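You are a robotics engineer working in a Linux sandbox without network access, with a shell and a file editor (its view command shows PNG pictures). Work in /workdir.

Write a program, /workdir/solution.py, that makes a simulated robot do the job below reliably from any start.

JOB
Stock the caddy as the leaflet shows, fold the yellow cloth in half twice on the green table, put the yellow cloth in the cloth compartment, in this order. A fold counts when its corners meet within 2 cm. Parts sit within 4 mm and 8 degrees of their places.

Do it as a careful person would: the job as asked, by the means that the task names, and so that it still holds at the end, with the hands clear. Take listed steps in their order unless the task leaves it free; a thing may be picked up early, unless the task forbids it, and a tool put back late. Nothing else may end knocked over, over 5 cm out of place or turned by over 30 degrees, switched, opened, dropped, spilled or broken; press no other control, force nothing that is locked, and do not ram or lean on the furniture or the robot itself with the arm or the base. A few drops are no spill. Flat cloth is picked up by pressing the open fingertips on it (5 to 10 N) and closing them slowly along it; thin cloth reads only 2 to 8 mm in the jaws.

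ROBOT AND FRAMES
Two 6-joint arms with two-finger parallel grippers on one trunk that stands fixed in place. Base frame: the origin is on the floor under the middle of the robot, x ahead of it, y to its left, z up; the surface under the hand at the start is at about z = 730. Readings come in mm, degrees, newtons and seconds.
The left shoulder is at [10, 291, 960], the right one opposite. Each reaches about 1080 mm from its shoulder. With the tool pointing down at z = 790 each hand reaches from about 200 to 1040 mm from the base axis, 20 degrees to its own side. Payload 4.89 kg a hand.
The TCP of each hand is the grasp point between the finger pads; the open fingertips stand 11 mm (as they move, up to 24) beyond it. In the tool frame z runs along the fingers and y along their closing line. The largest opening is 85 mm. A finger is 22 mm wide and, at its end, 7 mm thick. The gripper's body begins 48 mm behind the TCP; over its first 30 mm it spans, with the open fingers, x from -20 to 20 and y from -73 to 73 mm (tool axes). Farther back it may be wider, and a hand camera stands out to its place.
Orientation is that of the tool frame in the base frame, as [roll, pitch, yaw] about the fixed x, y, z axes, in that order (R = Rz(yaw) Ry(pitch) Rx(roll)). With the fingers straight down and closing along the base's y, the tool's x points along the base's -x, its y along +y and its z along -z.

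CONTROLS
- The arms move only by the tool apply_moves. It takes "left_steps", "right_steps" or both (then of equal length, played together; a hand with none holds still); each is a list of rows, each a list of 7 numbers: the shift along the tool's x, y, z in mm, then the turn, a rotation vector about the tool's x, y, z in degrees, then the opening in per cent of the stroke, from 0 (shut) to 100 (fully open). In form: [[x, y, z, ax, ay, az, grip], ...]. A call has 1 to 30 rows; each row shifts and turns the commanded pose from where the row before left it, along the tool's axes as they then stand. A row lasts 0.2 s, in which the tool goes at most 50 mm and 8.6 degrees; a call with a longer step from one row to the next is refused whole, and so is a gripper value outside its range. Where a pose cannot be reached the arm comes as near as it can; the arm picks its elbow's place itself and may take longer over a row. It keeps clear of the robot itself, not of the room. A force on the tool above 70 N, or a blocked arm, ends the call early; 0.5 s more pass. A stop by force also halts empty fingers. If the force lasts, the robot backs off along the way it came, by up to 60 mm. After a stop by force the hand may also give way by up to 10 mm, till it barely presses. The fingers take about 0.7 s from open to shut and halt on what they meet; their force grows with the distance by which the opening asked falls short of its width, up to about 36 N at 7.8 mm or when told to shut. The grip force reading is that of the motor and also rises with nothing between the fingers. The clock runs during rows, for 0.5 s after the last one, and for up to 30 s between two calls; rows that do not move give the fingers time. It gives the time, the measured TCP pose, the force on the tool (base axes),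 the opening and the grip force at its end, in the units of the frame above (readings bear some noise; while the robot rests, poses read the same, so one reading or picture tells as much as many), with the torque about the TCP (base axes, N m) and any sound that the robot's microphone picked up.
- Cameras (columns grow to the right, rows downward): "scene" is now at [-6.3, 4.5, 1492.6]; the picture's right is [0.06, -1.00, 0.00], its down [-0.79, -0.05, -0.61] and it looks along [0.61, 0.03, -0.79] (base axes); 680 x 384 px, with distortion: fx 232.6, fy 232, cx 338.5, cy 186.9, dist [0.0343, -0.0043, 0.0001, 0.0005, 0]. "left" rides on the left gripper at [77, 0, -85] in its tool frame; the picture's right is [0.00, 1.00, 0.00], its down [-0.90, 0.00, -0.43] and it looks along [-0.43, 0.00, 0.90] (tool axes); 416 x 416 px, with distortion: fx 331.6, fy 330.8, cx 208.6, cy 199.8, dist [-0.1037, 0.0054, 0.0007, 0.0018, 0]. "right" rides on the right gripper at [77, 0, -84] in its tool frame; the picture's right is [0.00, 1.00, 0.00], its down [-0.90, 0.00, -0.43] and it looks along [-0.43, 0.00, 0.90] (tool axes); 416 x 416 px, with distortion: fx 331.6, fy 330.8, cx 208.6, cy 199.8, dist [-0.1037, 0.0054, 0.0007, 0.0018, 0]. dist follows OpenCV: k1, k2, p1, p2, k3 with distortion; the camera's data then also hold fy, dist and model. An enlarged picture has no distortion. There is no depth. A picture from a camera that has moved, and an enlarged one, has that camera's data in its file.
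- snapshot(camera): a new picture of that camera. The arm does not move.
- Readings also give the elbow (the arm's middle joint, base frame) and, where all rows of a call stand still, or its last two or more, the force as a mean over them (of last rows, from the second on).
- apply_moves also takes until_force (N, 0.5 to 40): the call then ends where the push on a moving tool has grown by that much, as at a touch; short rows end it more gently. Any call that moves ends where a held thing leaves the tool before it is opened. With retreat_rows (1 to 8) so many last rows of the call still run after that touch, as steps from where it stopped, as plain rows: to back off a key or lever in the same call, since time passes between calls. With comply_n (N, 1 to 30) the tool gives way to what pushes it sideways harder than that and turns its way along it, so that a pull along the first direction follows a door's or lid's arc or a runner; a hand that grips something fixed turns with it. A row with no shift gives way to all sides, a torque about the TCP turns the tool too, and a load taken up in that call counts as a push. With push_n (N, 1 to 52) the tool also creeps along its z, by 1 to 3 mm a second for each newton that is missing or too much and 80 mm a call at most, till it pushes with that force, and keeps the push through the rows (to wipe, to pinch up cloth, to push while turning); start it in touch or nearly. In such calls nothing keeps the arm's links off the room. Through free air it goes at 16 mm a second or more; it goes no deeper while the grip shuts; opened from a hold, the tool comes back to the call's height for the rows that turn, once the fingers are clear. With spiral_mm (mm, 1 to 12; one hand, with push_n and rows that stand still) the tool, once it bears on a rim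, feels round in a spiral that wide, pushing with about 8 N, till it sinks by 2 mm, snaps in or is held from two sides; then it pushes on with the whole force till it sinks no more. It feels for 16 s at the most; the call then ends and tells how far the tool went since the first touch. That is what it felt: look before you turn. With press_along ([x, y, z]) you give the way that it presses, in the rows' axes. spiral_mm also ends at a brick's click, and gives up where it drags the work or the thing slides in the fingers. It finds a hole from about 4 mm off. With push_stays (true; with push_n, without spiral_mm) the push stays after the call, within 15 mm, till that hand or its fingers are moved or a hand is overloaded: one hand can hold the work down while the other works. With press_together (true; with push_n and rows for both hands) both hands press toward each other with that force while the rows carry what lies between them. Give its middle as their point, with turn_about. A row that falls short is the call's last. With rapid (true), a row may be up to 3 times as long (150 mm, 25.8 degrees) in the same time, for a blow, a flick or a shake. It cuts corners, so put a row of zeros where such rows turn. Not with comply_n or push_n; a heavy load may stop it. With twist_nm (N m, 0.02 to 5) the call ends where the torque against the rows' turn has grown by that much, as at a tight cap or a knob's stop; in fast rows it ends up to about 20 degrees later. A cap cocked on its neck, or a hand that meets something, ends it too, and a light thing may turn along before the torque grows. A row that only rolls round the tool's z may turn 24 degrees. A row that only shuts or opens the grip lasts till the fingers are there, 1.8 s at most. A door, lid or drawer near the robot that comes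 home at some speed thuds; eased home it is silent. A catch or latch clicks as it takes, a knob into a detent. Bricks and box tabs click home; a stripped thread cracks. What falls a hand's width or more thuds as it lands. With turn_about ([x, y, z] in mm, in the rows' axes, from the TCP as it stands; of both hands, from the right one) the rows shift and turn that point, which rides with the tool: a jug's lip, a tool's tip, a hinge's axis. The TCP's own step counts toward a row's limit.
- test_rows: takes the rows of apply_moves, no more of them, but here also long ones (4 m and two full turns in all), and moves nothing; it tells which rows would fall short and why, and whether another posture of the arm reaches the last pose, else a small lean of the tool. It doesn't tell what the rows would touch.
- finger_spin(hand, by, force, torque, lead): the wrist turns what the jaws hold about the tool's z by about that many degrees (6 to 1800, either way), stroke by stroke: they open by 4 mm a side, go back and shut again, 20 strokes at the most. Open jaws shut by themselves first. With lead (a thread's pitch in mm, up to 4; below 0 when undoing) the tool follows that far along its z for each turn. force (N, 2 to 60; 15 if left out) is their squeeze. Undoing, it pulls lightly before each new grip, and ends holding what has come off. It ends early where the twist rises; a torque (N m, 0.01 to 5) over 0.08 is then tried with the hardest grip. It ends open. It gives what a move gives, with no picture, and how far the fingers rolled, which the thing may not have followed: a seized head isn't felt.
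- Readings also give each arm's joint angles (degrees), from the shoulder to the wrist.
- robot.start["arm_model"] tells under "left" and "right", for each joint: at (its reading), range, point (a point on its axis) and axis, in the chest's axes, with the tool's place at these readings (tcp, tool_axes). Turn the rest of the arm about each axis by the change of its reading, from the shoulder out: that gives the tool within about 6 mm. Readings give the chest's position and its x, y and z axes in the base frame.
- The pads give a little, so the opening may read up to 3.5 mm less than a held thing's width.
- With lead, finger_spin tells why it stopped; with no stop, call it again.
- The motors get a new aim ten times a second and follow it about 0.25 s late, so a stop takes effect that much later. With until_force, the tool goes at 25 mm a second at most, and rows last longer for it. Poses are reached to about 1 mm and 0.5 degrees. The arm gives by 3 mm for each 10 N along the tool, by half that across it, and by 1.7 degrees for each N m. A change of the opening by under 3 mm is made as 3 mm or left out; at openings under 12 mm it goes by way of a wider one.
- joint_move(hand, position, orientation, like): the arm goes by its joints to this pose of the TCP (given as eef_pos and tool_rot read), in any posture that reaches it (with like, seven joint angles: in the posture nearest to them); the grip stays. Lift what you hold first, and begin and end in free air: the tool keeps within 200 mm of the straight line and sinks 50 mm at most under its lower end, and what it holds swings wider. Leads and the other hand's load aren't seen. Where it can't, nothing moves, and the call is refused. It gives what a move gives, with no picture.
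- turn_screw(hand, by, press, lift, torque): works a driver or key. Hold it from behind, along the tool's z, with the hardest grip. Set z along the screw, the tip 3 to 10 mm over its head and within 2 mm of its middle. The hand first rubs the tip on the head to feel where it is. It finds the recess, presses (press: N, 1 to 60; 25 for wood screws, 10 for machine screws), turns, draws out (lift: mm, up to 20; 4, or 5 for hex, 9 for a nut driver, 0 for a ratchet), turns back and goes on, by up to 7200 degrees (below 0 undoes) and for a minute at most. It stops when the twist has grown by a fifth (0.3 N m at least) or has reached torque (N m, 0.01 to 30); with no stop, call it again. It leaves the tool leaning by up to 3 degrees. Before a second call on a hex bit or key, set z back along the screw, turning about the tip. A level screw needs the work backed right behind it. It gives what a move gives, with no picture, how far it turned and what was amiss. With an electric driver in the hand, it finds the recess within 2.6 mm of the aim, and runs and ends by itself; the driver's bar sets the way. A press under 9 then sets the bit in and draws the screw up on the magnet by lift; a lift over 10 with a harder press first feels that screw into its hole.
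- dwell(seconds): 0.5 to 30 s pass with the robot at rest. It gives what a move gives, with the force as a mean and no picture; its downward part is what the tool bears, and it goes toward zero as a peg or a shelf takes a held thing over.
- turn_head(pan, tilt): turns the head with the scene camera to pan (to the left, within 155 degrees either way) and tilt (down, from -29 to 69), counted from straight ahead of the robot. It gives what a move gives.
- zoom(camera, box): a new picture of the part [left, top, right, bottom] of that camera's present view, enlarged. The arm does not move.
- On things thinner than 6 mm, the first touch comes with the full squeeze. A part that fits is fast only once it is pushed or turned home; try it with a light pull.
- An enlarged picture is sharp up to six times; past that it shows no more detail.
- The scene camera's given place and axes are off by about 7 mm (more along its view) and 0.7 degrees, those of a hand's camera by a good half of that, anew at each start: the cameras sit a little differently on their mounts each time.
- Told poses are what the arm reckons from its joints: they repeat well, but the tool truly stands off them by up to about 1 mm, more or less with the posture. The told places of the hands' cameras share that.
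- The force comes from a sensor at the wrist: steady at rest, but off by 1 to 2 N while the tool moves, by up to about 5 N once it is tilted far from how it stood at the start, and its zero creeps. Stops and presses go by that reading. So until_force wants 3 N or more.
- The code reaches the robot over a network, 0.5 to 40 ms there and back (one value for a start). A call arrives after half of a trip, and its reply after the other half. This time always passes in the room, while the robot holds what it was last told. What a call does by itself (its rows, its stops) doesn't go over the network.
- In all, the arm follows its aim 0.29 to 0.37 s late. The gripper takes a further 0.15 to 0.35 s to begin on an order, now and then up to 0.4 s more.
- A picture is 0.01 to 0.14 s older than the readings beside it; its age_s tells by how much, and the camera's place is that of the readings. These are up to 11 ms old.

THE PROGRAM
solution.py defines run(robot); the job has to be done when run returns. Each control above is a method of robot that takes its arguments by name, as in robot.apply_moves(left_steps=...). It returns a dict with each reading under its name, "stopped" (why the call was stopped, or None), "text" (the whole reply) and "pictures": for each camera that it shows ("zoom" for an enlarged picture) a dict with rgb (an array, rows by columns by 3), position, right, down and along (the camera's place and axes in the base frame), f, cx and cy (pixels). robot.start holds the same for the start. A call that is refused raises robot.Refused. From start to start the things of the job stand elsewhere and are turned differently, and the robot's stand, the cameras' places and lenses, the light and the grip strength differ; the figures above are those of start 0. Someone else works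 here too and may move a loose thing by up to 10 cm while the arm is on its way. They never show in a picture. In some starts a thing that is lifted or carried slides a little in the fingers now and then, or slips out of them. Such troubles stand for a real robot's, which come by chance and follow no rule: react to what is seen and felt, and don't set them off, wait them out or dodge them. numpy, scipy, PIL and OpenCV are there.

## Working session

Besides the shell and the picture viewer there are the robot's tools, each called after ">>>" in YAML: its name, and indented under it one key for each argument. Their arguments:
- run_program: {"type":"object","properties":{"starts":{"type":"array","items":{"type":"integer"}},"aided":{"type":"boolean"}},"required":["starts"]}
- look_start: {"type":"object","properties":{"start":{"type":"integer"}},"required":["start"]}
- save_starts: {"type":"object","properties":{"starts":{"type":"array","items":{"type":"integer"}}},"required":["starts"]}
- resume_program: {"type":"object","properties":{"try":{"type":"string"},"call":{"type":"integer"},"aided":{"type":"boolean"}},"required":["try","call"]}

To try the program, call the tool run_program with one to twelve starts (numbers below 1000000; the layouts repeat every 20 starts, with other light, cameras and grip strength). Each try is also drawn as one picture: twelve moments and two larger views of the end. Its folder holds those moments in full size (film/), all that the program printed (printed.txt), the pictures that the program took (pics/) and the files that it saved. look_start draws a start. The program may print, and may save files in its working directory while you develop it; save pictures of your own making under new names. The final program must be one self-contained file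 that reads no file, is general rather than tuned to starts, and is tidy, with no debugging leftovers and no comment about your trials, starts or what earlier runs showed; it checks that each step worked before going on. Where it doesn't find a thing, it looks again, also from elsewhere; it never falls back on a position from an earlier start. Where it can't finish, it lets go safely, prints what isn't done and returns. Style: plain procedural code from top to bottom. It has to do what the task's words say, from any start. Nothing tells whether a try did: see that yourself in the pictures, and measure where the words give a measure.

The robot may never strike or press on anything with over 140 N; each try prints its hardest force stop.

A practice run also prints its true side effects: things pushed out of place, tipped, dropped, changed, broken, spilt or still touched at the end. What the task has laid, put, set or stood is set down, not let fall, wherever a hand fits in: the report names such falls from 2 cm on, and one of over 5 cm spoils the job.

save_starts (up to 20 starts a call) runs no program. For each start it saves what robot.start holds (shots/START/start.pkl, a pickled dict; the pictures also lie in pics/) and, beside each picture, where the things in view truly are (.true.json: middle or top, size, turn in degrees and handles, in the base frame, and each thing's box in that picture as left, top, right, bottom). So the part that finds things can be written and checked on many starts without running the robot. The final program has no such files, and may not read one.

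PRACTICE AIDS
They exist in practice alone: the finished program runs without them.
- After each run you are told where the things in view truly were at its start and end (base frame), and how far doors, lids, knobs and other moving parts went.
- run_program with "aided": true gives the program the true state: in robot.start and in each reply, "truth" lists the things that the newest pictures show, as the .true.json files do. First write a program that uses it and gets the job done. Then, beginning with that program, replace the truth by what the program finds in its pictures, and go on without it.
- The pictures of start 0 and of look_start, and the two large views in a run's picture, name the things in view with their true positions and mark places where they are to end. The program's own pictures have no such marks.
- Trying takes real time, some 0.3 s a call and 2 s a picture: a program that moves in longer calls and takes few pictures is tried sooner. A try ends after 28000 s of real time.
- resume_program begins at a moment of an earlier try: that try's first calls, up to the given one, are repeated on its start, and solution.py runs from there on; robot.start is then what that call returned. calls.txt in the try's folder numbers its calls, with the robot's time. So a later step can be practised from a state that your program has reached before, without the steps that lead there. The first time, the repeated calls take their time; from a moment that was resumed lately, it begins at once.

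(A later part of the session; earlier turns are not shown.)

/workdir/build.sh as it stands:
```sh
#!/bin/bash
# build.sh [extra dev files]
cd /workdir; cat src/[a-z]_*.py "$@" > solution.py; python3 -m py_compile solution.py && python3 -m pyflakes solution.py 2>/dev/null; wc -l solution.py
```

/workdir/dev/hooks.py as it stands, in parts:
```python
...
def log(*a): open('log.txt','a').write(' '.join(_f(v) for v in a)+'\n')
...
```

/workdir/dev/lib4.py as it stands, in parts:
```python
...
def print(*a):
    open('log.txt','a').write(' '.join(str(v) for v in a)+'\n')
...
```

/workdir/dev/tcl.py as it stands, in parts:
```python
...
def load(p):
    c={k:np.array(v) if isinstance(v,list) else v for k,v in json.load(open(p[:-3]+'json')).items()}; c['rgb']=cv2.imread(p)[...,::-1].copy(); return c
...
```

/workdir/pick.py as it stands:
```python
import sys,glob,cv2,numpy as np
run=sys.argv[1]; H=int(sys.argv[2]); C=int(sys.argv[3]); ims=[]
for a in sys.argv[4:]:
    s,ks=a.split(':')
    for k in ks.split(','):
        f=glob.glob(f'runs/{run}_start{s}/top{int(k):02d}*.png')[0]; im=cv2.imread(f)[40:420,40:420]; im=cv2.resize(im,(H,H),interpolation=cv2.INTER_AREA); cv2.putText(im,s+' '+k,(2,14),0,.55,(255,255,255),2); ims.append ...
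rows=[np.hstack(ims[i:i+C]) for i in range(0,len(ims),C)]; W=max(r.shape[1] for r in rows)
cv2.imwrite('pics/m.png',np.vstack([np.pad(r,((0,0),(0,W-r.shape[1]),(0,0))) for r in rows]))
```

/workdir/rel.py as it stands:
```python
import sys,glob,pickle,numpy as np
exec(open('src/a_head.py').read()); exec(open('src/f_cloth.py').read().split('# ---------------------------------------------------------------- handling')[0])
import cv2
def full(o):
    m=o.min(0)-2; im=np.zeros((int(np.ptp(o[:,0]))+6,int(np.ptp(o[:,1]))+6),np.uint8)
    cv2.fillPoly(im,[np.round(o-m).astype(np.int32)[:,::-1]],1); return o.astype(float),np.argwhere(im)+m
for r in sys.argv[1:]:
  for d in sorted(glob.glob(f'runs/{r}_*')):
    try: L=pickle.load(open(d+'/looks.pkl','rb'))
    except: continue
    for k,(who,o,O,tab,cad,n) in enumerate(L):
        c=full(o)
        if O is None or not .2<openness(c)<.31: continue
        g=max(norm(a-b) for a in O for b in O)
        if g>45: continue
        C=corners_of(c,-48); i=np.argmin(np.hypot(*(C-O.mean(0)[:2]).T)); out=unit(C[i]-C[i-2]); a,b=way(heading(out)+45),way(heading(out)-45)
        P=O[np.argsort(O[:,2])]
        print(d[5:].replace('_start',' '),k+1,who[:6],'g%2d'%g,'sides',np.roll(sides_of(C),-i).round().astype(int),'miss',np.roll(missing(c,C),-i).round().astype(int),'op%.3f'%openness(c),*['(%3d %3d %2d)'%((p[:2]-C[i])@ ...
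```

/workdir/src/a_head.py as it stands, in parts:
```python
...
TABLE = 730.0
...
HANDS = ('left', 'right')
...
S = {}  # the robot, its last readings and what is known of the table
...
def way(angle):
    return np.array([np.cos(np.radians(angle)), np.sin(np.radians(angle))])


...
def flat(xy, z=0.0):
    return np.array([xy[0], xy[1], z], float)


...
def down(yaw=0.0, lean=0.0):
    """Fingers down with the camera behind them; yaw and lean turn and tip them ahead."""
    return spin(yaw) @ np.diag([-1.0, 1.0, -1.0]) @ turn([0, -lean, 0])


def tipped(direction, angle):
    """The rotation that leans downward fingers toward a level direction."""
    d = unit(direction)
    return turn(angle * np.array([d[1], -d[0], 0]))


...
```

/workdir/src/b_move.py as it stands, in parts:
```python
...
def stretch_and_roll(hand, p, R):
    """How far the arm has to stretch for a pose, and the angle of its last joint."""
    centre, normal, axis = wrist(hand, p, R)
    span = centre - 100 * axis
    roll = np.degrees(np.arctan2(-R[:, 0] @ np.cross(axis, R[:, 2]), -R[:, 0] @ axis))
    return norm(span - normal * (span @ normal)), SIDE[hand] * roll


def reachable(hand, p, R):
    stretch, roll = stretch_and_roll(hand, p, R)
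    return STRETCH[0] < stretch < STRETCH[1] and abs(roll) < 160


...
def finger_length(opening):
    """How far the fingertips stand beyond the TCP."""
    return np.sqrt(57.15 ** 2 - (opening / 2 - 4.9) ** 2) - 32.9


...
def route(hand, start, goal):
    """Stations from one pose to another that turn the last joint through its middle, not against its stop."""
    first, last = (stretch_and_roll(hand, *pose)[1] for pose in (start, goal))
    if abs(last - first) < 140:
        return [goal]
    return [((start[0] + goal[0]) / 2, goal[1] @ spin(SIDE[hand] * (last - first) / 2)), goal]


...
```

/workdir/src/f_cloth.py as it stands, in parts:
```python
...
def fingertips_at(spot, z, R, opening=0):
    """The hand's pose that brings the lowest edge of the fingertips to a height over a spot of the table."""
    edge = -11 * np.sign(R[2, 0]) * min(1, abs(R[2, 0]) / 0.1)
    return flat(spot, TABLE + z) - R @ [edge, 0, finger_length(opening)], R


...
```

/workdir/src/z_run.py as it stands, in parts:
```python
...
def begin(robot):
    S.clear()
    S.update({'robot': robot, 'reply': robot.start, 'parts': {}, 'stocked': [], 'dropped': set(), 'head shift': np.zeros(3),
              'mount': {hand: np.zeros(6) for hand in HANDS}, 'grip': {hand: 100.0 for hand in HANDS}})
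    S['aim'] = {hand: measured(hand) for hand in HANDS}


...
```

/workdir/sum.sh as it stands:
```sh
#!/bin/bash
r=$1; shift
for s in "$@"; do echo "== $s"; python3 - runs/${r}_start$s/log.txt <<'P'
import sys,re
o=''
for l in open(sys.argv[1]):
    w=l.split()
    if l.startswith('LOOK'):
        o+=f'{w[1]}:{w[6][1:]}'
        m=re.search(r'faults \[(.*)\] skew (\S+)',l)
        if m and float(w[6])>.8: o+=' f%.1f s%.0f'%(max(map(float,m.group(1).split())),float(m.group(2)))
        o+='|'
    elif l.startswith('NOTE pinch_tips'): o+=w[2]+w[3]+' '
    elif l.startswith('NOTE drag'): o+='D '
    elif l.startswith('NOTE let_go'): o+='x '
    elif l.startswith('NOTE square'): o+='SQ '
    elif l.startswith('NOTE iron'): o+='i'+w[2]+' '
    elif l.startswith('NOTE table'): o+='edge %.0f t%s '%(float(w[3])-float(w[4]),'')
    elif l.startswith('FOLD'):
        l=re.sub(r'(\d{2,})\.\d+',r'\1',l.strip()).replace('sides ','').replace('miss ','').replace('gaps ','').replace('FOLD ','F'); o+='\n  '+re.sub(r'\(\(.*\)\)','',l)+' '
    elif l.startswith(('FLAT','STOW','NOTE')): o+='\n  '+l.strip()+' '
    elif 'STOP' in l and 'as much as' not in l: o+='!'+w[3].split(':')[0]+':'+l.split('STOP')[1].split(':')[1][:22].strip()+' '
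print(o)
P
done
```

```bash
cd /workdir; ./sum.sh 065 60 62 65 68 69 70 71 73 74 75 77 79 | cut -c1-700
```

```text
== 60
edge -7 t 1:.31|D x 2:.38|D x 3:.42|A^tt 4:.38|5:.37|B^rt 6:.51|C^rt 7:.87 f5.0 s-21|i-34 8:.88 f4.2 s-25|SQ 9:.96 f2.1 s-9|i-35 10:.96 f0.9 s-11|SQ 11:.99 f0.7 s-4|
  FLAT 400.3 (266 276 268 275 391 375) -4.0 12:.49|
  F1 0 True 433 [269 133 274 136] [-0.34 -1.08 -0.89 0.95] 0.49 (4 275 19 275 280 271) 13:.25|
  F2 8 True 461 [135 138 134 133] [0.84 1.49 1.28 1.49] 0.25 (95 100 13 4 10 96)  i98 14:.25|
  F2 0 True 476 [134 137 135 134] [0.96 1.16 1.36 1.7] 0.25 (101 104 11 6 7 101)  15:.25|
  F2 10 True 505 [135 136 137 136] [2.7 0.96 1.36 0.97] 0.25 (101 104 14 8 9 100)  
  STOW scoop True [366.5 171.0] 400.2 0 2.4 (91 83 12 10 9 90) 16:.30|
  F2 3 False 548 [179 132 167 132] [2.1 11 17 6.1] 0.30 (196 194 10 13 14 196)  [37 31 6.2] [5.8 -14] D x x 
== 62
edge -7 t 1:.19|D x 2:.43|A^rr 3:.73|B^rr 4:.97 f3.2 s12|i134 5:.98 f2.5 s5|i134 6:.98 f0.9 s1|
  FLAT 332.1 (269 271 267 274 385 380) 0.94 7:.49|
  F1 0 True 366 [268 131 276 132] [-1.9 -2.5 -1.15 -1.18] 0.49 (11 271 23 274 277 268) 8:.25|
  F2 8 True 393 [133 134 133 140] [3.4 1.15 1.9 0.59] 0.25 (7 9 8 14 12 13)  i98 9:.25|
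  F2 0 True 409 [133 134 134 140] [3.3 0.91 1.6 1.15] 0.25 (5 12 2 12 13 10)  10:.25|
  F2 10 True 439 [142 135 134 135] [3.9 3.7 1.09 1.40] 0.25 (24 30 4 12 15 30)  
  STOW scoop True [369.6 167.6] 400.7 0 4.3 (33 37 2 9 9 39) 11:.25|
  F2 3 True 481 [134 134 136 143] [4.5 2.2 1.18 6.1] 0.25 (36 34 3 10 12 36)  [61 66 6.2] [4.8 3.4] 
== 65
edge -8 t 1:.21|D x 2:.38|C^tt 3:.61|A^rt 4:.96 f1.1 s10|SQ 5:.98 f0.9 s5|
  FLAT 296.9 (267 272 264 267 382 374) 4.8 6:.49|
  F1 0 True 328 [275 135 273 133] [6.3 -0.76 -0.85 2.4] 0.49 (16 270 26 269 277 263) 7:.25|
  F2 8 True 355 [136 136 136 138] [6.7 1.6 2.3 2.3] 0.25 (8 15 10 5 10 8)  i96 8:.25|
  F2 0 True 369 [135 135 136 139] [6.3 1.8 1.40 3.3] 0.25 (8 17 9 6 11 10)  9:.25|
  F2 10 True 398 [141 136 134 138] [5.2 9.5 1.6 1.6] 0.25 (13 25 14 8 16 15)  
  STOW scoop True [470.7 294.7] 500.0 0 4.4 (23 26 1 8 7 27) 10:.25|
  F2 3 True 440 [136 133 136 140] [7.3 3.3 1.13 3.1] 0.25 (18 20 10 10 10 20)  [62 63 5.0] [-0.56 0.55] 
== 68
edge -8 t 1:.30|D x 2:.31|Bvtt 3:.46|D x 4:.37|A^tt 5:.59|D x x 6:.57|C^tt 7:.45|D x 8:.34|Bvtt 9:.46|10:.45|C^rt 11:.88 f6.4 s-16|i-32 12:.89 f3.6 s-19|SQ 13:.94 f2.5 s-9|i-34 i56 14:.96 f1.4 s-8|15:.96 f1.3 s-8|SQ 
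== 69
!carry:the held thing left t edge -9 t 1:.24|D x 2:.48|Cvtt 3:.59|A^rt 4:.87 f4.8 s3|i-38 5:.93 f4.0 s-3|B^rr 6:.99 f1.3 s5|i-42 7:.99 f1.6 s7|8:.99 f1.7 s8|SQ 9:.00 f1.5 s2|10:.00 f1.7 s2|C^rr 11:.97 f3.5 s-6|i-44 i44 12:.99 f1.1 s-6|SQ 13:.00 f0.9 s-2|14:.00 f0.9 s-4|
  FLAT 431.0 (263 271 268 279 386 379) -3.6 15:.50|
  F1 0 True 464 [271 136 275 136] [-0.02 -0.09 0.55 0.45] 0.50 (10 274 7 277 279 272) 16:.25|
  F2 8 True 491 [136 136 133 140] [4.9 2.0 0.67 2.2] 0.25 (5 20 13 16 18 17)  i98 17:.25|
  F2 0 True 506 [137 138 133 137] [5.6 1.6 0.48 3.2] 0.25 (5 18 12 7 14 10)  18:.25|
  F2 10 True 532 [137 136 138 134] [6.1 3.4 1.6 0.19] 0.25 (5 18 10 9 15 11)  
  STOW scoop True [518.4 260.4] 549.6 18 3.9 (11 16 10 15 19 7) 19:.24|
  F2 3 True 576 [129 138 136 132] [2.2 4.0 -1.08 4.8] 0.24 (5 16 6 10 16 10)  [65 66 4.2] [-3.3 6.2] 
== 70
!carry:the held thing left t edge -6 t 1:.23|D x 2:.30|Cvrt 3:.41|D x 4:.53|B^rt 5:.62|C^rr 6:.98 f1.3 s10|SQ 7:.00 f1.1 s3|
  FLAT 361.0 (268 272 271 277 385 384) 2.9 8:.49|
  F1 0 True 392 [274 132 276 133] [1.42 -1.7 -2.2 -1.23] 0.49 (16 267 12 277 277 268) 9:.26|
  F2 8 True 420 [135 136 136 142] [1.7 1.42 3.8 0.96] 0.26 (10 18 5 15 18 17)  i99 10:.25|
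  F2 0 True 434 [135 136 136 142] [1.7 2.0 4.0 1.6] 0.25 (11 17 6 14 18 16)  11:.26|
  F2 10 True 459 [145 137 136 135] [2.0 3.5 1.5 3.2] 0.26 (11 20 6 12 17 17)  
  STOW scoop True [467.4 208.8] 500.1 12 4.9 (15 7 26 10 20 22) 12:.26|
  F2 3 True 502 [138 133 137 146] [5.1 5.0 -1.7 4.2] 0.26 (14 19 13 11 20 19)  [61 67 10] [-2.2 2.9] 
== 71
edge -7 t 1:.22|D x 2:.46|C^tt 3:.52|A^tr 4:.93 f2.0 s19|i-53 i35 i125 5:.98 f0.7 s4|
  FLAT 306.6 (269 275 276 274 391 382) 4.4 6:.50|
  F1 0 False 338 [274 126 285 137] [0.73 -0.60 8.5 -0.16] 0.50 (23 276 17 274 291 259) 7:.25|
  F2 8 True 365 [145 138 127 139] [8.3 4.8 5.5 1.48] 0.25 (19 22 17 21 23 32)  i100 8:.27|
  F2 0 False 380 [155 138 140 133] [9.8 3.5 3.2 -0.16] 0.27 (24 27 18 33 19 45)  D x 9:.42|C^tt 10:.73|A^rr 11:.81 f2.3 s-2|B^rr 12:.80|C^rr 
== 73
edge -6 t 1:.20|D x 2:.33|C^tt 3:.74|A^rt 4:.87 f2.0 s11|SQ 5:.89 f1.8 s4|i-130 i-46 i49 i134 6:.90 f1.4 s2|i-130 i-47 i133 7:.90 f1.3 s-1|i-48 8:.90 f1.5 s-3|B^rr 9:.96 f2.5 s-6|i-127 i-41 10:.98 f1.6 s-4|i-39 11:.98 f1.6 s-4|C^rr 12:.89 f1.6 s4|i-128 i-44 i51 i135 
== 74
!carry:the held thing left t edge -8 t 1:.33|D x 2:.42|A^tt 3:.66|B^rr 4:.99 f1.2 s-8|SQ 5:.00 f1.0 s-5|
  FLAT 326.2 (273 274 275 267 388 382) -4.8 6:.48|
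  F1 0 False 354 [275 124 273 137] [1.7 3.2 1.38 -0.34] 0.48 (275 5 274 13 277 272) 7:.24|
  F2 8 True 381 [133 138 131 134] [0.50 3.8 0.73 3.7] 0.24 (12 2 33 21 14 31)  i94 8:.25|
  F2 0 False 396 [129 138 145 136] [5.9 1.44 1.9 8.2] 0.25 (13 1 24 21 11 25)  9:.25|
  F2 10 True 423 [137 130 137 143] [8.5 6.8 1.06 2.3] 0.25 (14 2 23 20 12 24)  
  STOW scoop True [421.5 220.2] 450.6 6 3.9 (12 5 16 12 17 15) 10:.25|
  F2 3 True 467 [132 139 144 135] [8.8 2.6 2.1 11] 0.25 (12 2 19 21 14 19)  [67 58 4.5] [1.7 1.5] 
== 75
edge -8 t 1:.26|D x 2:.44|C^tt 3:.60|A^rt 4:.67|B^tr 5:.94 f2.4 s-6|i131 6:.94 f2.8 s-8|C^rr 7:.95 f2.1 s13|SQ 8:.96 f2.0 s14|i-39 i49 9:.97 f0.7 s12|SQ !press:the force on the tool 10:.98 f0.9 s8|SQ !press:the force on the tool 11:.96 f0.7 s1|
  FLAT 430.6 (271 263 273 271 383 380) 1.49 12:.49|
  F1 0 True 461 [266 135 275 134] [-0.56 -2.1 0.82 -0.38] 0.49 (7 275 4 274 273 276) x 13:.30|
  F2 8 False 487 [153 144 179 130] [2.7 3.8 8.6 0.22] 0.30 (10 110 6 103 104 110)  D x x 14:.40|Bvrr 15:.56|C^rr 16:.99 f1.7 s2|i-48 17:.97 f7.1 s26|A^rr 
== 77
edge -10 t 1:.20|D x 2:.40|Cvtt 3:.66|A^rr 4:.94 f1.2 s12|SQ 5:.96 f0.9 s5|
  FLAT 295.0 (272 259 269 267 381 372) 4.6 6:.48|
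  F1 0 False 327 [273 126 273 131] [5.6 -0.98 2.8 1.08] 0.48 (273 27 271 18 268 275) 7:.25|
  F2 8 True 356 [131 138 133 143] [6.3 3.5 5.5 9.1] 0.25 (24 24 19 22 19 7)  i87 8:.25|
  F2 0 False 371 [130 136 136 144] [4.9 2.4 4.3 11] 0.25 (22 19 16 22 15 10)  9:.25|
  F2 10 True 398 [142 133 137 136] [13 3.7 2.3 5.3] 0.25 (21 26 23 20 24 8)  
  STOW scoop True [521.4 414.8] 548.9 6 4.5 (22 41 32 22 21 18) 10:.24|
  F2 3 False 443 [137 143 129 131] [6.7 4.6 13 3.8] 0.24 (19 38 27 16 26 14)  [64 61 6.0] [1.6 2.0] 
== 79
!carry:the held thing left t edge -7 t 1:.26|D x 2:.28|Cvtt 3:.44|D x 4:.37|B^tt 5:.50|C^tr 6:.84 f7.1 s26|A^rr 7:.99 f1.4 s-10|SQ 8:.00 f0.8 s-1|
  FLAT 393.0 (275 272 269 274 386 386) -1.36 9:.50|
  F1 0 True 420 [273 136 275 136] [0.54 1.21 0.64 4.6] 0.50 (274 5 268 5 273 269) 10:.25|
  F2 8 True 447 [136 137 137 136] [3.0 1.36 2.1 2.6] 0.25 (22 10 13 2 13 22)  i98 11:.25|
  F2 0 True 462 [136 137 137 136] [2.5 2.3 1.8 3.2] 0.25 (14 7 12 1 11 14)  12:.25|
  F2 10 True 489 [138 136 136 138] [6.4 2.8 1.42 3.0] 0.25 (23 6 16 3 18 21)  
  STOW scoop True [472.5 253.7] 499.7 6 4.3 (9 6 6 9 4 9) 13:.25|
  F2 3 True 532 [134 137 138 135] [5.6 3.7 4.4 4.8] 0.25 (13 6 13 4 11 16)  [66 61 6.2] [-3.2 2.4] 
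```

```bash
cd /workdir; python3 pick.py 065 300 5 60:11,12,13,14,16 62:6,7,8,10,11 65:5,6,7,9,10 77:5,6,7,8,10; python3 rel.py 065
```

```text
065 62 8 fold_a g14 sides [140 134 135 133] miss [1 3 1 2] op0.248 (  0  -5  7) (  0   0 10) ( -5  -8 14) (  0  -9 20)
065 62 9 fold_a g13 sides [141 134 134 135] miss [1 3 1 2] op0.248 (  0  -3  3) (  1   1  5) (  3  -8 12) (  1  -9 13)
065 62 10 put_aw g30 sides [143 135 135 135] miss [4 4 1 1] op0.252 ( -8 -13 -20) (  1   0 -3) (  3  -7  7) (  2 -11  8)
065 62 11 put_aw g36 sides [144 135 134 137] miss [6 5 2 1] op0.253 (-27 -26  6) ( -3   0 10) (  1  -7 16) (  0  -9 17)
065 65 7 fold_a g15 sides [138 136 136 137] miss [2 7 2 2] op0.250 ( -6   0  1) ( -1  -5  5) ( -1   0  7) ( -3  -5 15)
065 65 8 fold_a g17 sides [139 135 135 137] miss [3 6 2 1] op0.250 ( -7  -1  1) (  0  -6  5) ( -1   0  6) (  2  -6 14)
065 65 9 put_aw g25 sides [141 136 135 138] miss [ 5 10  2  2] op0.253 ( -9  -2 -11) ( -1   0 -2) (  0  -7 -2) (  0  -7 12)
065 65 10 put_aw g20 sides [140 136 134 136] miss [3 7 3 1] op0.250 (-18  -7  6) (  1  -5  9) ( -3   2 11) ( -2  -4 18)
065 69 16 fold_a g20 sides [141 136 136 133] miss [2 5 2 1] op0.251 (  1  -1  3) ( -2   1  4) ( -7 -14  7) (  2 -14 15)
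065 69 17 fold_a g18 sides [137 137 138 133] miss [3 6 2 0] op0.250 ( -2  -2  1) ( -5   1  1) ( -3  -7  4) (  5  -8 11)
065 69 18 put_aw g17 sides [137 136 139 135] miss [6 3 2 0] op0.251 ( -4  -3 -5) ( -8   0 -4) ( -6  -8  2) (  3  -8  7)
065 69 19 put_aw g16 sides [132 129 139 136] miss [ 5  2  4 -1] op0.242 (-12   1  7) (-10   6  7) ( -3   0 12) (  1  -1 15)
065 70 9 fold_a g18 sides [143 136 137 136] miss [1 2 1 4] op0.255 ( -9  -3  1) (  0   0  3) ( -1  -9 14) ( -5 -10 17)
065 70 10 fold_a g17 sides [143 136 136 136] miss [2 2 2 4] op0.255 ( -9  -3  1) (  0   0  3) (  0  -8 13) ( -4  -8 17)
065 70 11 put_aw g19 sides [145 138 136 135] miss [2 3 2 3] op0.258 ( -8  -5 -2) (  1  -2  2) (  2 -10 11) ( -1 -12 15)
065 70 12 put_aw g20 sides [146 139 133 137] miss [ 4  5  5 -2] op0.258 (-15   0  9) ( -2   0 13) ( -2  -8 20) (-13 -10 25)
065 71 7 fold_a g32 sides [140 146 139 127] miss [1 8 5 6] op0.251 (  1   1  1) (-15   4  2) (  6 -16 11) (-10  -9 17)
065 71 8 fold_a g44 sides [134 155 138 141] miss [ 0 10  3  3] op0.268 (  8 -13  1) (-16  -2  1) (-34   0  2) ( -2   5 10)
065 74 7 fold_a g33 sides [135 133 139 132] miss [4 1 4 1] op0.243 ( -2   1  1) ( -3   0  2) (  0  -8 11) ( -8 -22 23)
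065 74 8 fold_a g24 sides [136 129 139 145] miss [8 6 1 2] op0.251 (-12   2  1) (-24   0  1) (-23   0  1) ( -9  -5 20)
065 74 9 put_aw g23 sides [137 131 137 144] miss [8 7 1 2] op0.251 ( -7   0 -1) (-19  -1 -1) (-21   0  0) ( -6  -6 18)
065 74 10 put_aw g20 sides [135 132 139 144] miss [11  9  3  2] op0.252 (-10   3  7) (-22   1  7) (-22   0  7) (-15 -10 21)
065 77 7 fold_a g24 sides [144 131 138 134] miss [9 6 3 5] op0.248 ( -7   0  1) (  4 -20  1) ( -1 -20  2) (-10 -11 16)
065 77 8 fold_a g22 sides [144 131 136 137] miss [11  5  2  4] op0.248 ( -9   0  1) (  4 -16  1) ( -4 -20  2) (-10 -10 12)
065 77 9 put_aw g26 sides [142 133 137 136] miss [14  4  2  5] op0.248 (-10  -3 -10) (  3 -19 -6) ( -4 -22 -4) (-11  -8 13)
065 77 10 put_aw g37 sides [129 131 137 143] miss [13  4  7  5] op0.241 (-13   3  7) (  1  -7  7) (-11 -12  9) (-31  -5 25)
065 79 10 fold_a g22 sides [137 137 138 137] miss [3 3 1 2] op0.252 (  0   0  1) ( -2   2  1) ( -9  -5  9) (-17  -4 15)
065 79 11 fold_a g14 sides [137 136 138 137] miss [3 2 2 2] op0.252 ( -1   0  1) ( -1   1  1) ( -8  -4  7) (-10   0 12)
065 79 12 put_aw g23 sides [138 136 137 139] miss [6 3 1 3] op0.253 ( -3  -2 -10) ( -3   0 -7) ( -9  -6  7) (-11  -2 12)
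065 79 13 put_aw g15 sides [136 135 137 138] miss [5 6 4 4] op0.249 ( -5   2  7) ( -1   4  7) ( -8  -2 16) (-11   1 19)
```

View /workdir/pics/m.png

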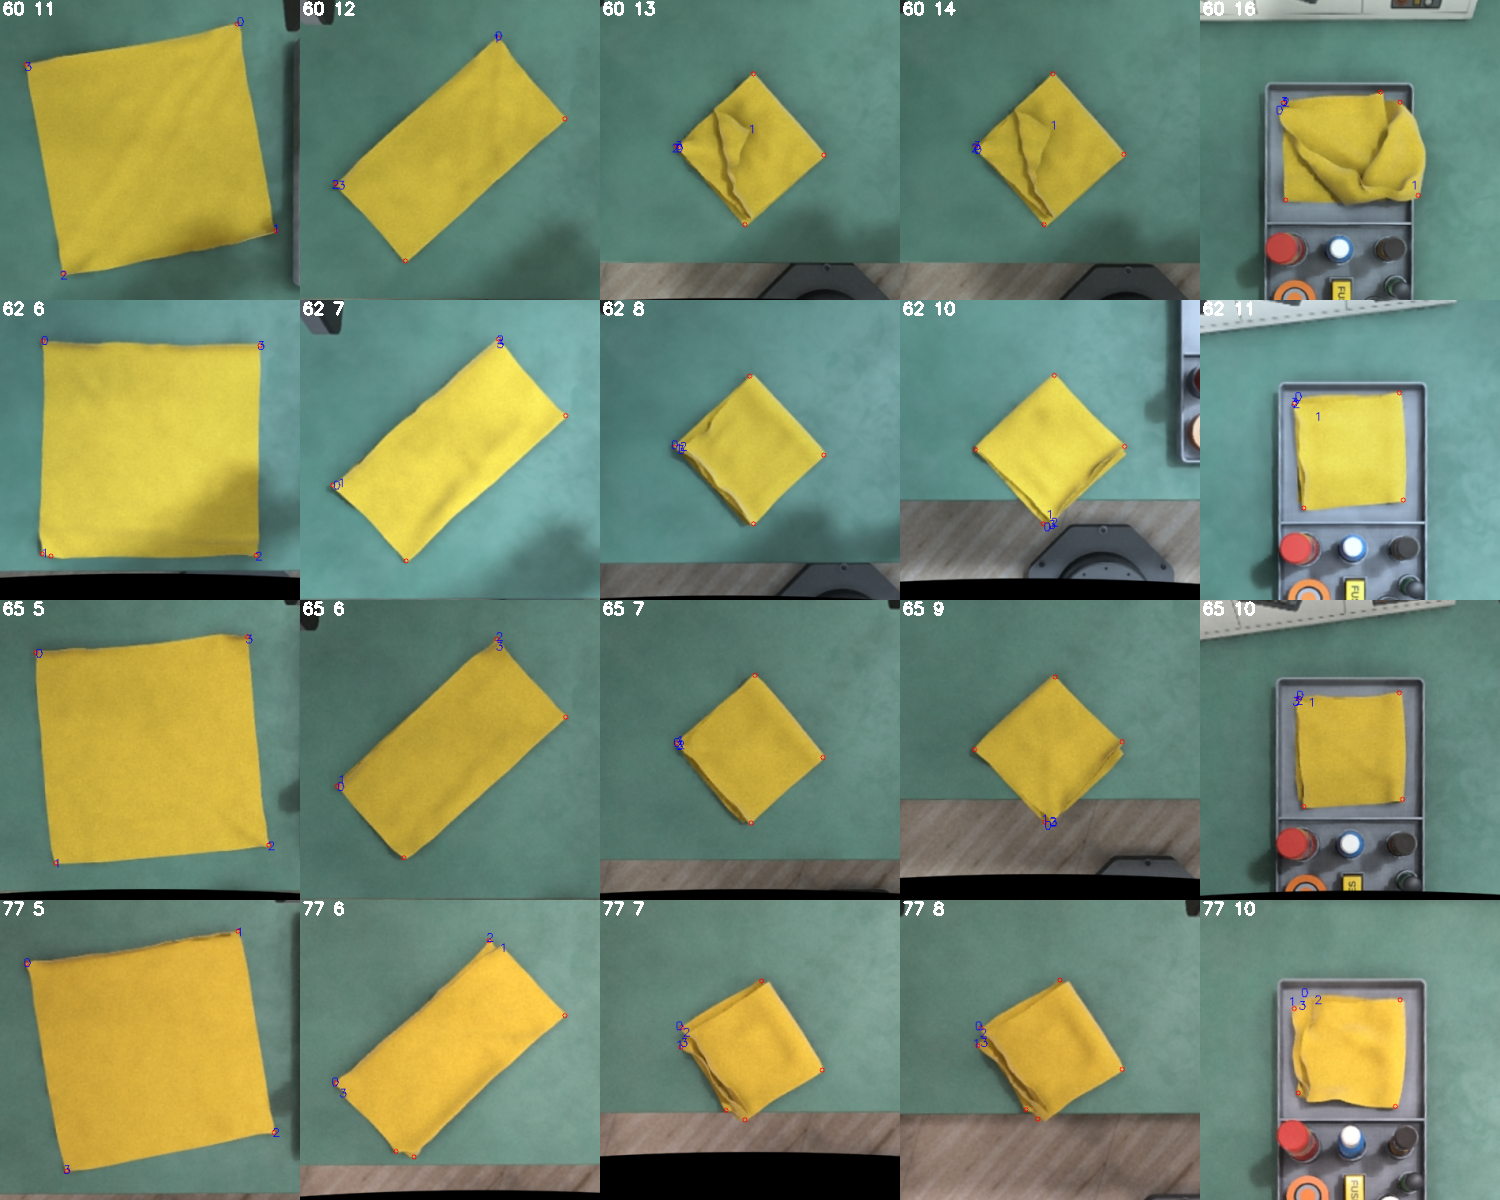

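```bash
cd /workdir; python3 pick.py 065 250 6 73:4,5,6,9,11,12 69:4,6,8,11,12,14 71:4,5,6,7,11,12 75:5,7,9,11,12,13 74:4,5,6,7,8,10
```

```text
(no output)
```

View /workdir/pics/m.png

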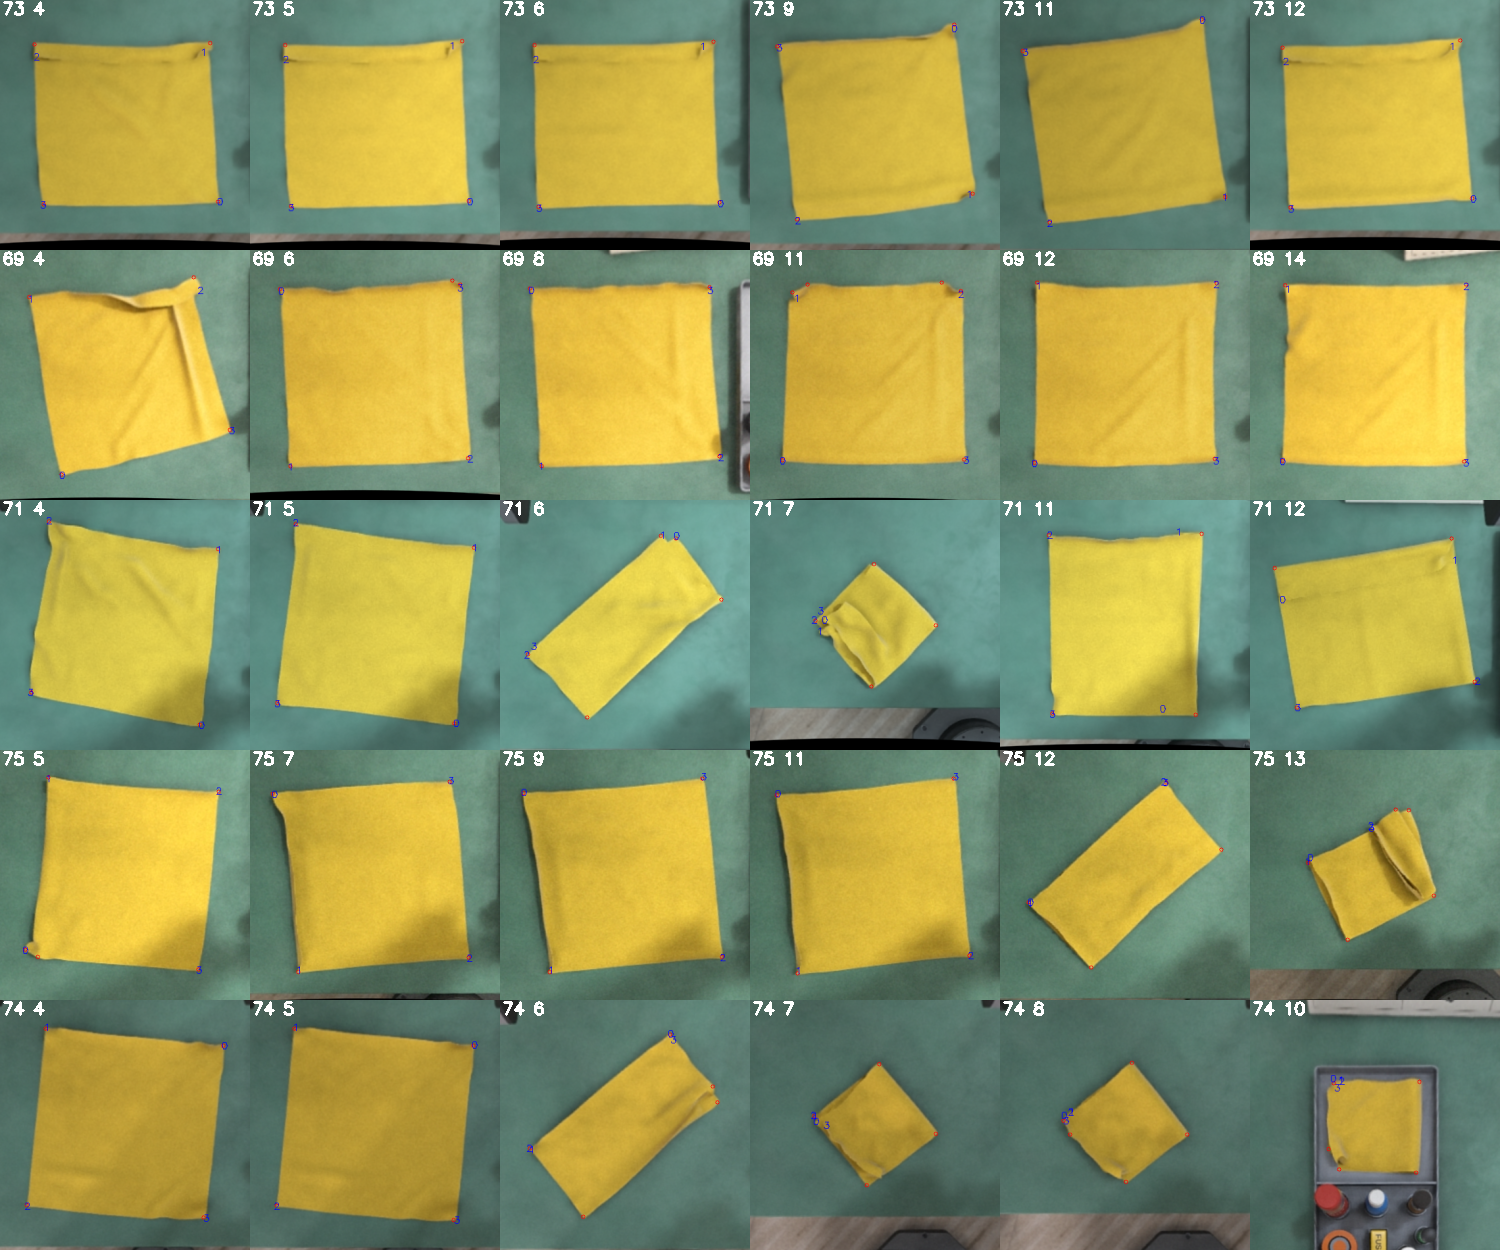

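```bash
cd /workdir; for d in runs/063_* runs/065_*; do grep -v "^ " $d/log.txt | awk -v d=${d#runs/} '/^FLAT/{fl=$0} /^PINCH first_fold/{p=$0} /^FOLD 1/{print d, fl, p, $0}' | sed 's/PINCH first_fold//; s/FOLD 1//; s/_start/ /; s/sides//; s/gaps//; s/\([0-9][0-9]\)\.[0-9]/\1/g; s/miss \[[^]]*\]//'; done; grep -v "^ " runs/065_start75/log.txt | awk '/^FOLD 1/{f=1} f' | cut -c1-200 | sed -n 2,10p
```

```text
063 40 FLAT 437 (273 276 277 269 386 388) 0.95  True (l [643 300] 2.1 42) (r [642 58] 2.1 41)  0 True 469  [272 135 275 134]  0.50  (272 7 277 4 278 270) 
063 44 FLAT 426 (272 273 273 270 383 387) -3.0  True (l [662 287] 2.3 6) (r [671 46] 2.3 7)  0 True 460  [270 135 275 135]  0.50  (3 275 3 276 277 275) 
063 51 FLAT 308 (273 270 268 274 385 382) -3.2  True (l [519 379] 2.3 6) (r [492 142] 2.3 6)  0 True 340  [269 133 274 134]  0.49  (9 270 6 273 278 266) 
063 53 FLAT 461 (271 262 269 272 380 379) 0.64  True (l [734 431] 2.2 4) (r [722 194] 2.2 4)  0 True 494  [270 136 273 131]  0.49  (18 265 6 272 276 261) 
063 55 FLAT 447 (270 273 275 269 387 382) -2.4  False (l [635 509] 0.00 25) (r [648 267] 2.4 6)  0 False 475  [274 242 274 240]  0.88  (274 234 273 240 365 360) 
063 55 FLAT 561 (275 274 275 274 387 390) 0.30  True (l [555 417] 2.4 3) (r [578 174] 2.0 9)  1 False 595  [270 146 276 137]  0.51  (276 19 274 41 273 280) 
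063 58 FLAT 326 (270 275 273 273 386 385) -3.4  True (l [808 367] 2.4 5) (r [788 127] 2.4 5)  0 True 358  [270 136 274 133]  0.49  (271 4 273 8 275 270) 
063 59 FLAT 364 (274 275 273 276 390 387) 1.9  True (l [681 279] 2.4 7) (r [673 36] 2.0 6)  0 True 397  [274 133 277 136]  0.50  (6 275 5 276 280 270) 
065 60 FLAT 400 (266 276 268 275 391 375) -4.0  True (l [595 251] 2.4 5) (r [639 15] 2.4 3)  0 True 433  [269 133 274 136]  0.49  (4 275 19 275 280 271) 
065 62 FLAT 332 (269 271 267 274 385 380) 0.94  True (l [553 355] 1.9 26) (r [552 114] 2.5 3)  0 True 366  [268 131 276 132]  0.49  (11 271 23 274 277 268) 
065 65 FLAT 296 (267 272 264 267 382 374) 4.8  True (l [668 376] 2.4 4) (r [690 138] 2.0 22)  0 True 328  [275 135 273 133]  0.49  (16 270 26 269 277 263) 
065 69 FLAT 431 (263 271 268 279 386 379) -3.6  True (l [782 309] 2.1 28) (r [779 70] 2.1 27)  0 True 464  [271 136 275 136]  0.50  (10 274 7 277 279 272) 
065 70 FLAT 361 (268 272 271 277 385 384) 2.9  True (l [666 220] 2.3 3) (r [683 -20] 2.0 27)  0 True 392  [274 132 276 133]  0.49  (16 267 12 277 277 268) 
065 71 FLAT 306 (269 275 276 274 391 382) 4.4  True (l [564 391] 2.5 7) (r [533 155] 1.9 45)  0 False 338  [274 126 285 137]  0.50  (23 276 17 274 291 259) 
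065 74 FLAT 326 (273 274 275 267 388 382) -4.8  True (l [646 242] 2.0 25) (r [624 3.2] 2.8 3)  0 False 354  [275 124 273 137]  0.48  (275 5 274 13 277 272) 
065 75 FLAT 430 (271 263 273 271 383 380) 1.49  True (l [537 419] 2.4 4) (r [563 189] 2.4 2)  0 True 461  [266 135 275 134]  0.49  (7 275 4 274 273 276) 
065 77 FLAT 295 (272 259 269 267 381 372) 4.6  True (l [708 410] 7.7 31) (r [751 174] 2.6 5)  0 False 327  [273 126 273 131]  0.48  (273 27 271 18 268 275) 
065 79 FLAT 393 (275 272 269 274 386 386) -1.36  True (l [689 291] 1.9 21) (r [666 51] 1.9 22)  0 True 420  [273 136 275 136]  0.50  (274 5 268 5 273 269) 
#236 466.6 appl touch:1298 (l [654.9 284.2 773.0] F [0.10 0.40 -0.50] w 50.4 gf 0) (r [577.0 218.6 773.3] F [2.5 0.50 0.90] w 50.4 gf 0)
#237 467.8 appl press:1266 (l [655.0 283.7 754.8] F [-2.1 -0.20 5.4] w 50.4 gf 0) (r [575.4 218.4 755.1] F [1.8 0.90 4.1] w 50.4 gf 0)
#238 468.8 appl press:1266 (l [655.2 283.3 754.5] F [-1.7 -1.00 7.9] w 50.8 gf 1) (r [575.4 218.4 754.9] F [1.5 0.50 7.1] w 50.4 gf 1)
#239 469.8 appl press:1266 (l [655.3 283.3 754.5] F [-1.40 -0.70 7.7] w 50.8 gf 1) (r [575.4 218.4 754.8] F [1.7 -0.20 8.8] w 50.8 gf 1)
#240 470.8 appl press:1266 (l [655.2 283.4 754.4] F [-1.7 -1.6 8.4] w 50.8 gf 2) (r [575.6 218.3 754.6] F [1.6 -0.70 10.6] w 51.2 gf 2)
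#241 473.7 appl slide_fingers:1285 (l [641.3 303.7 756.5] F [1.6 -2.8 11.1] w 4.0 gf 7) (r [559.8 236.5 757.1] F [4.7 -1.40 11.9] w 6.8 gf 16)
#242 476.9 appl carry_cloth:1340 (l [540.0 405.9 822.7] F [-1.5 -0.70 -0.30] w 3.2 gf 6) (r [453.0 345.7 811.2] F [2.7 0.80 0.50] w 2.8 gf 27)
NOTE let_go
#243 479.4 appl let_go:1320 (l [560.7 337.3 773.7] F [-1.20 -0.70 -0.20] w 3.2 gf 6) (r [473.0 277.7 774.9] F [2.3 0.80 -0.30] w 2.8 gf 27)
```

```bash
cd /workdir; python3 - <<'EOF'
import pickle,glob
f=glob.glob('shots/*/start.pkl')[0]; s=pickle.load(open(f,'rb'))
print([j['range'] for j in s['arm_model']['left']['joints']] if 'joints' in s['arm_model']['left'] else s['arm_model']['left'].keys())
EOF
cat > dev/t.py <<'EOF'
def _test(tag,ways):
    rows={}
    for h,st in ways.items():
        p0,R0=S['aim'][h]; rows[h+'_steps']=[]
        for p,R in st:
            rows[h+'_steps'].append([*((p-p0)@R0).tolist(),*Rotation.from_matrix(R0.T@R).as_rotvec(degrees=True).tolist(),50]); p0,R0=p,R
    try: t=S['robot'].test_rows(**rows)['text']
    except Exception as e: t='ERR '+str(e)
    log('TEST',tag,'|',t.replace('\n',' ')[:520])
def run(robot):
    begin(robot); W=np.array([520.,303])
    def f2(H,ll,rl,tl=15):
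        cr=W+[-22,0]; ah=way(H); ac=way(H-90); ways={h:[] for h in HANDS}
        for share,z,lean in ((0,140,0),(0, 10, 0), (0.2, 55, .3), (0.45, 86, .8), (0.7, 68, 1), (0.9, 32, 1), (1, 10, 1)):
            s=-137+43+share*(274-83)
            for h,off,f,l in (('left',113,-180,ll),('right',12,0,rl)):
                P=fingertips_at(cr+s*ah+off*ac,z,tipped(-ah,lean*tl)@down(H-90+f,l))
                if not ways[h]: r=route(h,S['aim'][h],P); ways[h].append(r[0])
                ways[h].append(P)
        _test(f'f2 {H} {ll} {rl} {tl} roll {stretch_and_roll("left",*ways["left"][-1])[1]:.0f}',ways)
    f2(132,0,28); f2(132,0,36); f2(132,10,36); f2(142,0,32); f2(132,0,32,5); f2(150,0,28)
    for near,y in ((350,233),(350,183),(350,33),(400,83),(400,133),(450,183),(450,133),(550,400),(550,260),(500,300)):
        for a in (40,45,55):
            for lean in range(0,31,6):
                R=tipped(way(0),a)@down(90,lean); st=[(flat((near+x,y),TABLE+z)-R@[0,42,finger_length(84)],R) for x,z in ((-50,120),(-45,-40),(-3,-40),(-2,7))]
                if all(reachable('left',*q) for q in st): break
            _test(f'scoop {near} {y} a{a} l{lean}',{'left':[(np.array([450,y,1000.]),down(45))]+st})
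EOF
./build.sh dev/hooks.py dev/t.py
```

```text
dict_keys(['at', 'range', 'point', 'axis', 'slides', 'tcp', 'tool_axes'])
1880 solution.py
```

>>> run_program:
  starts: [15]
  aided: true

```text
start 15: the program ran to its end; ended at 0 s after 36 calls; force stops 0; side effects: none; picture: runs/066_start15/film.png
truly, at the start (base frame, mm): contact spray can middle [673.0, -204.0, 778.0], turned 60.0 degrees; screen cleaner middle [604.0, -189.0, 775.0], turned 145.0 degrees; dusting brush middle [405.0, -188.0, 768.0], turned -56.0 degrees; solder dispenser middle [427.0, -277.0, 761.0], turned 20.0 degrees; heat paste middle [698.0, -124.0, 749.0], turned -34.0 degrees; orange tape roll middle [532.0, -180.0, 739.0], turned 154.0 degrees; fuse pack middle [540.0, -272.0, 745.0], turned 11.0 degrees; yellow cloth middle [588.0, 366.0, 746.0], its own corners [[477.0, 368.0, 733.0], [540.0, 346.0, 731.0], [679.0, 301.0, 733.0], [593.0, 468.0, 734.0]], 27% lying open; green table top [698.0, 177.0, 730.0], turned -90.0 degrees; cloth compartment top [619.0, 10.0, 736.0], turned -90.0 degrees; grey caddy middle [553.0, 10.0, 744.0], turned -90.0 degrees; leaflet middle [898.0, 39.0, 863.0], turned -93.0 degrees
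truly, at the end (base frame, mm): contact spray can middle [673.0, -204.0, 778.0], turned 60.0 degrees; screen cleaner middle [604.0, -189.0, 775.0], turned 145.0 degrees; dusting brush middle [405.0, -188.0, 768.0], turned -56.0 degrees; solder dispenser middle [427.0, -277.0, 761.0], turned 20.0 degrees; heat paste middle [698.0, -124.0, 749.0], turned -34.0 degrees; orange tape roll middle [532.0, -180.0, 739.0], turned 154.0 degrees; fuse pack middle [540.0, -272.0, 745.0], turned 11.0 degrees; yellow cloth middle [588.0, 366.0, 746.0], its own corners [[477.0, 368.0, 733.0], [540.0, 346.0, 731.0], [679.0, 301.0, 733.0], [593.0, 468.0, 734.0]], 27% lying open; green table top [698.0, 177.0, 730.0], turned -90.0 degrees; cloth compartment top [619.0, 10.0, 736.0], turned -90.0 degrees; grey caddy middle [553.0, 10.0, 744.0], turned -90.0 degrees; leaflet middle [898.0, 39.0, 863.0], turned -93.0 degrees
```

```bash
cd /workdir; grep TEST runs/066_start15/log.txt | cut -c1-420; python3 - <<'EOF'
import pickle,glob
f=glob.glob('shots/*/start.pkl')[0]; s=pickle.load(open(f,'rb'))
print(s['arm_model']['left']['range'])
EOF
```

```text
TEST f2 132 0 28 15 roll -168 | every row is in reach
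TEST f2 132 0 36 15 roll -168 | every row is in reach
TEST f2 132 10 36 15 roll -171 | every row is in reach
TEST f2 142 0 32 15 roll -159 | every row is in reach
TEST f2 132 0 32 5 roll -162 | every row is in reach
TEST f2 150 0 28 15 roll -152 | every row is in reach
TEST scoop 350 233 a40 l24 | every row is in reach
TEST scoop 350 233 a45 l24 | left hand would fall short: row 3, 4 (row 3: the arm would meet the robot's body; short by 9.0 mm and 0.0 degrees; another posture of the arm reaches the last pose)
TEST scoop 350 233 a55 l30 | left hand would fall short: row 3, 4 (row 3: the arm would meet the robot's body; short by 31.0 mm and 0.0 degrees; another posture of the arm reaches the last pose)
TEST scoop 350 183 a40 l12 | every row is in reach
TEST scoop 350 183 a45 l12 | left hand would fall short: row 3, 4 (row 3: the arm would meet the robot's body; short by 15.0 mm and 0.0 degrees; another posture of the arm reaches the last pose)
TEST scoop 350 183 a55 l18 | left hand would fall short: row 3, 4 (row 3: the arm would meet the robot's body; short by 44.0 mm and 0.0 degrees; another posture of the arm reaches the last pose)
TEST scoop 350 33 a40 l0 | every row is in reach
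TEST scoop 350 33 a45 l0 | left hand would fall short: row 3, 4 (row 3: the arm would meet the robot's body; short by 5.0 mm and 0.0 degrees; another posture of the arm reaches the last pose)
TEST scoop 350 33 a55 l0 | left hand would fall short: row 3, 4, 5 (row 3: the arm would meet the robot's body; short by 49.0 mm and 0.0 degrees; no clear posture reaches the last pose from here; it does with the tool turned by [-6.0, 11.0, -9.0] degrees about the base axes)
TEST scoop 400 83 a40 l0 | every row is in reach
TEST scoop 400 83 a45 l0 | left hand would fall short: row 3, 4 (row 3: the arm would meet the robot's body; short by 18.0 mm and 0.0 degrees; another posture of the arm reaches the last pose)
TEST scoop 400 83 a55 l0 | left hand would fall short: row 3, 4, 5 (row 3: the arm would meet the robot's body; short by 59.0 mm and 0.0 degrees; no clear posture reaches the last pose from here; it does with the tool turned by [-6.0, 11.0, -9.0] degrees about the base axes)
TEST scoop 400 133 a40 l0 | left hand would fall short: row 4 (row 4: the arm would meet the robot's body; short by 40.0 mm and 0.0 degrees; another posture of the arm reaches the last pose)
TEST scoop 400 133 a45 l0 | left hand would fall short: row 3, 4 (row 3: the arm would meet the robot's body; short by 22.0 mm and 0.0 degrees; another posture of the arm reaches the last pose)
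TEST scoop 400 133 a55 l0 | left hand would fall short: row 3, 4, 5 (row 3: the arm would meet the robot's body; short by 65.0 mm and 0.0 degrees; no clear posture reaches the last pose from here; it does with the tool turned by [-6.0, 11.0, -9.0] degrees about the base axes)
TEST scoop 450 183 a40 l0 | every row is in reach
TEST scoop 450 183 a45 l0 | left hand would fall short: row 3 (row 3: the arm would meet the robot's body; short by 25.0 mm and 0.0 degrees; another posture of the arm reaches the last pose)
TEST scoop 450 183 a55 l0 | left hand would fall short: row 3, 4, 5 (row 3: the arm would meet the robot's body; short by 73.0 mm and 0.0 degrees; no clear posture reaches the last pose from here; it does with the tool turned by [-6.0, -11.0, -9.0] degrees about the base axes)
TEST scoop 450 133 a40 l0 | every row is in reach
TEST scoop 450 133 a45 l0 | left hand would fall short: row 3 (row 3: the arm would meet the robot's body; short by 20.0 mm and 0.0 degrees; another posture of the arm reaches the last pose)
TEST scoop 450 133 a55 l0 | left hand would fall short: row 3, 4, 5 (row 3: the arm would meet the robot's body; short by 69.0 mm and 0.0 degrees; another posture of the arm reaches the last pose)
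TEST scoop 550 400 a40 l0 | every row is in reach
TEST scoop 550 400 a45 l0 | every row is in reach
TEST scoop 550 400 a55 l12 | every row is in reach
TEST scoop 550 260 a40 l0 | every row is in reach
TEST scoop 550 260 a45 l0 | every row is in reach
TEST scoop 550 260 a55 l0 | every row is in reach
TEST scoop 500 300 a40 l0 | every row is in reach
TEST scoop 500 300 a45 l6 | every row is in reach
TEST scoop 500 300 a55 l18 | left hand would fall short: row 3 (row 3: the arm would meet the robot's body; short by 39.0 mm and 0.0 degrees; another posture of the arm reaches the last pose)
[[-170.0, 170.0], [-95.0, 112.0], [0.0, 0.0], [2.0, 164.0], [-66.0, 273.0], [-170.0, 170.0], [-175.0, 175.0]]
```

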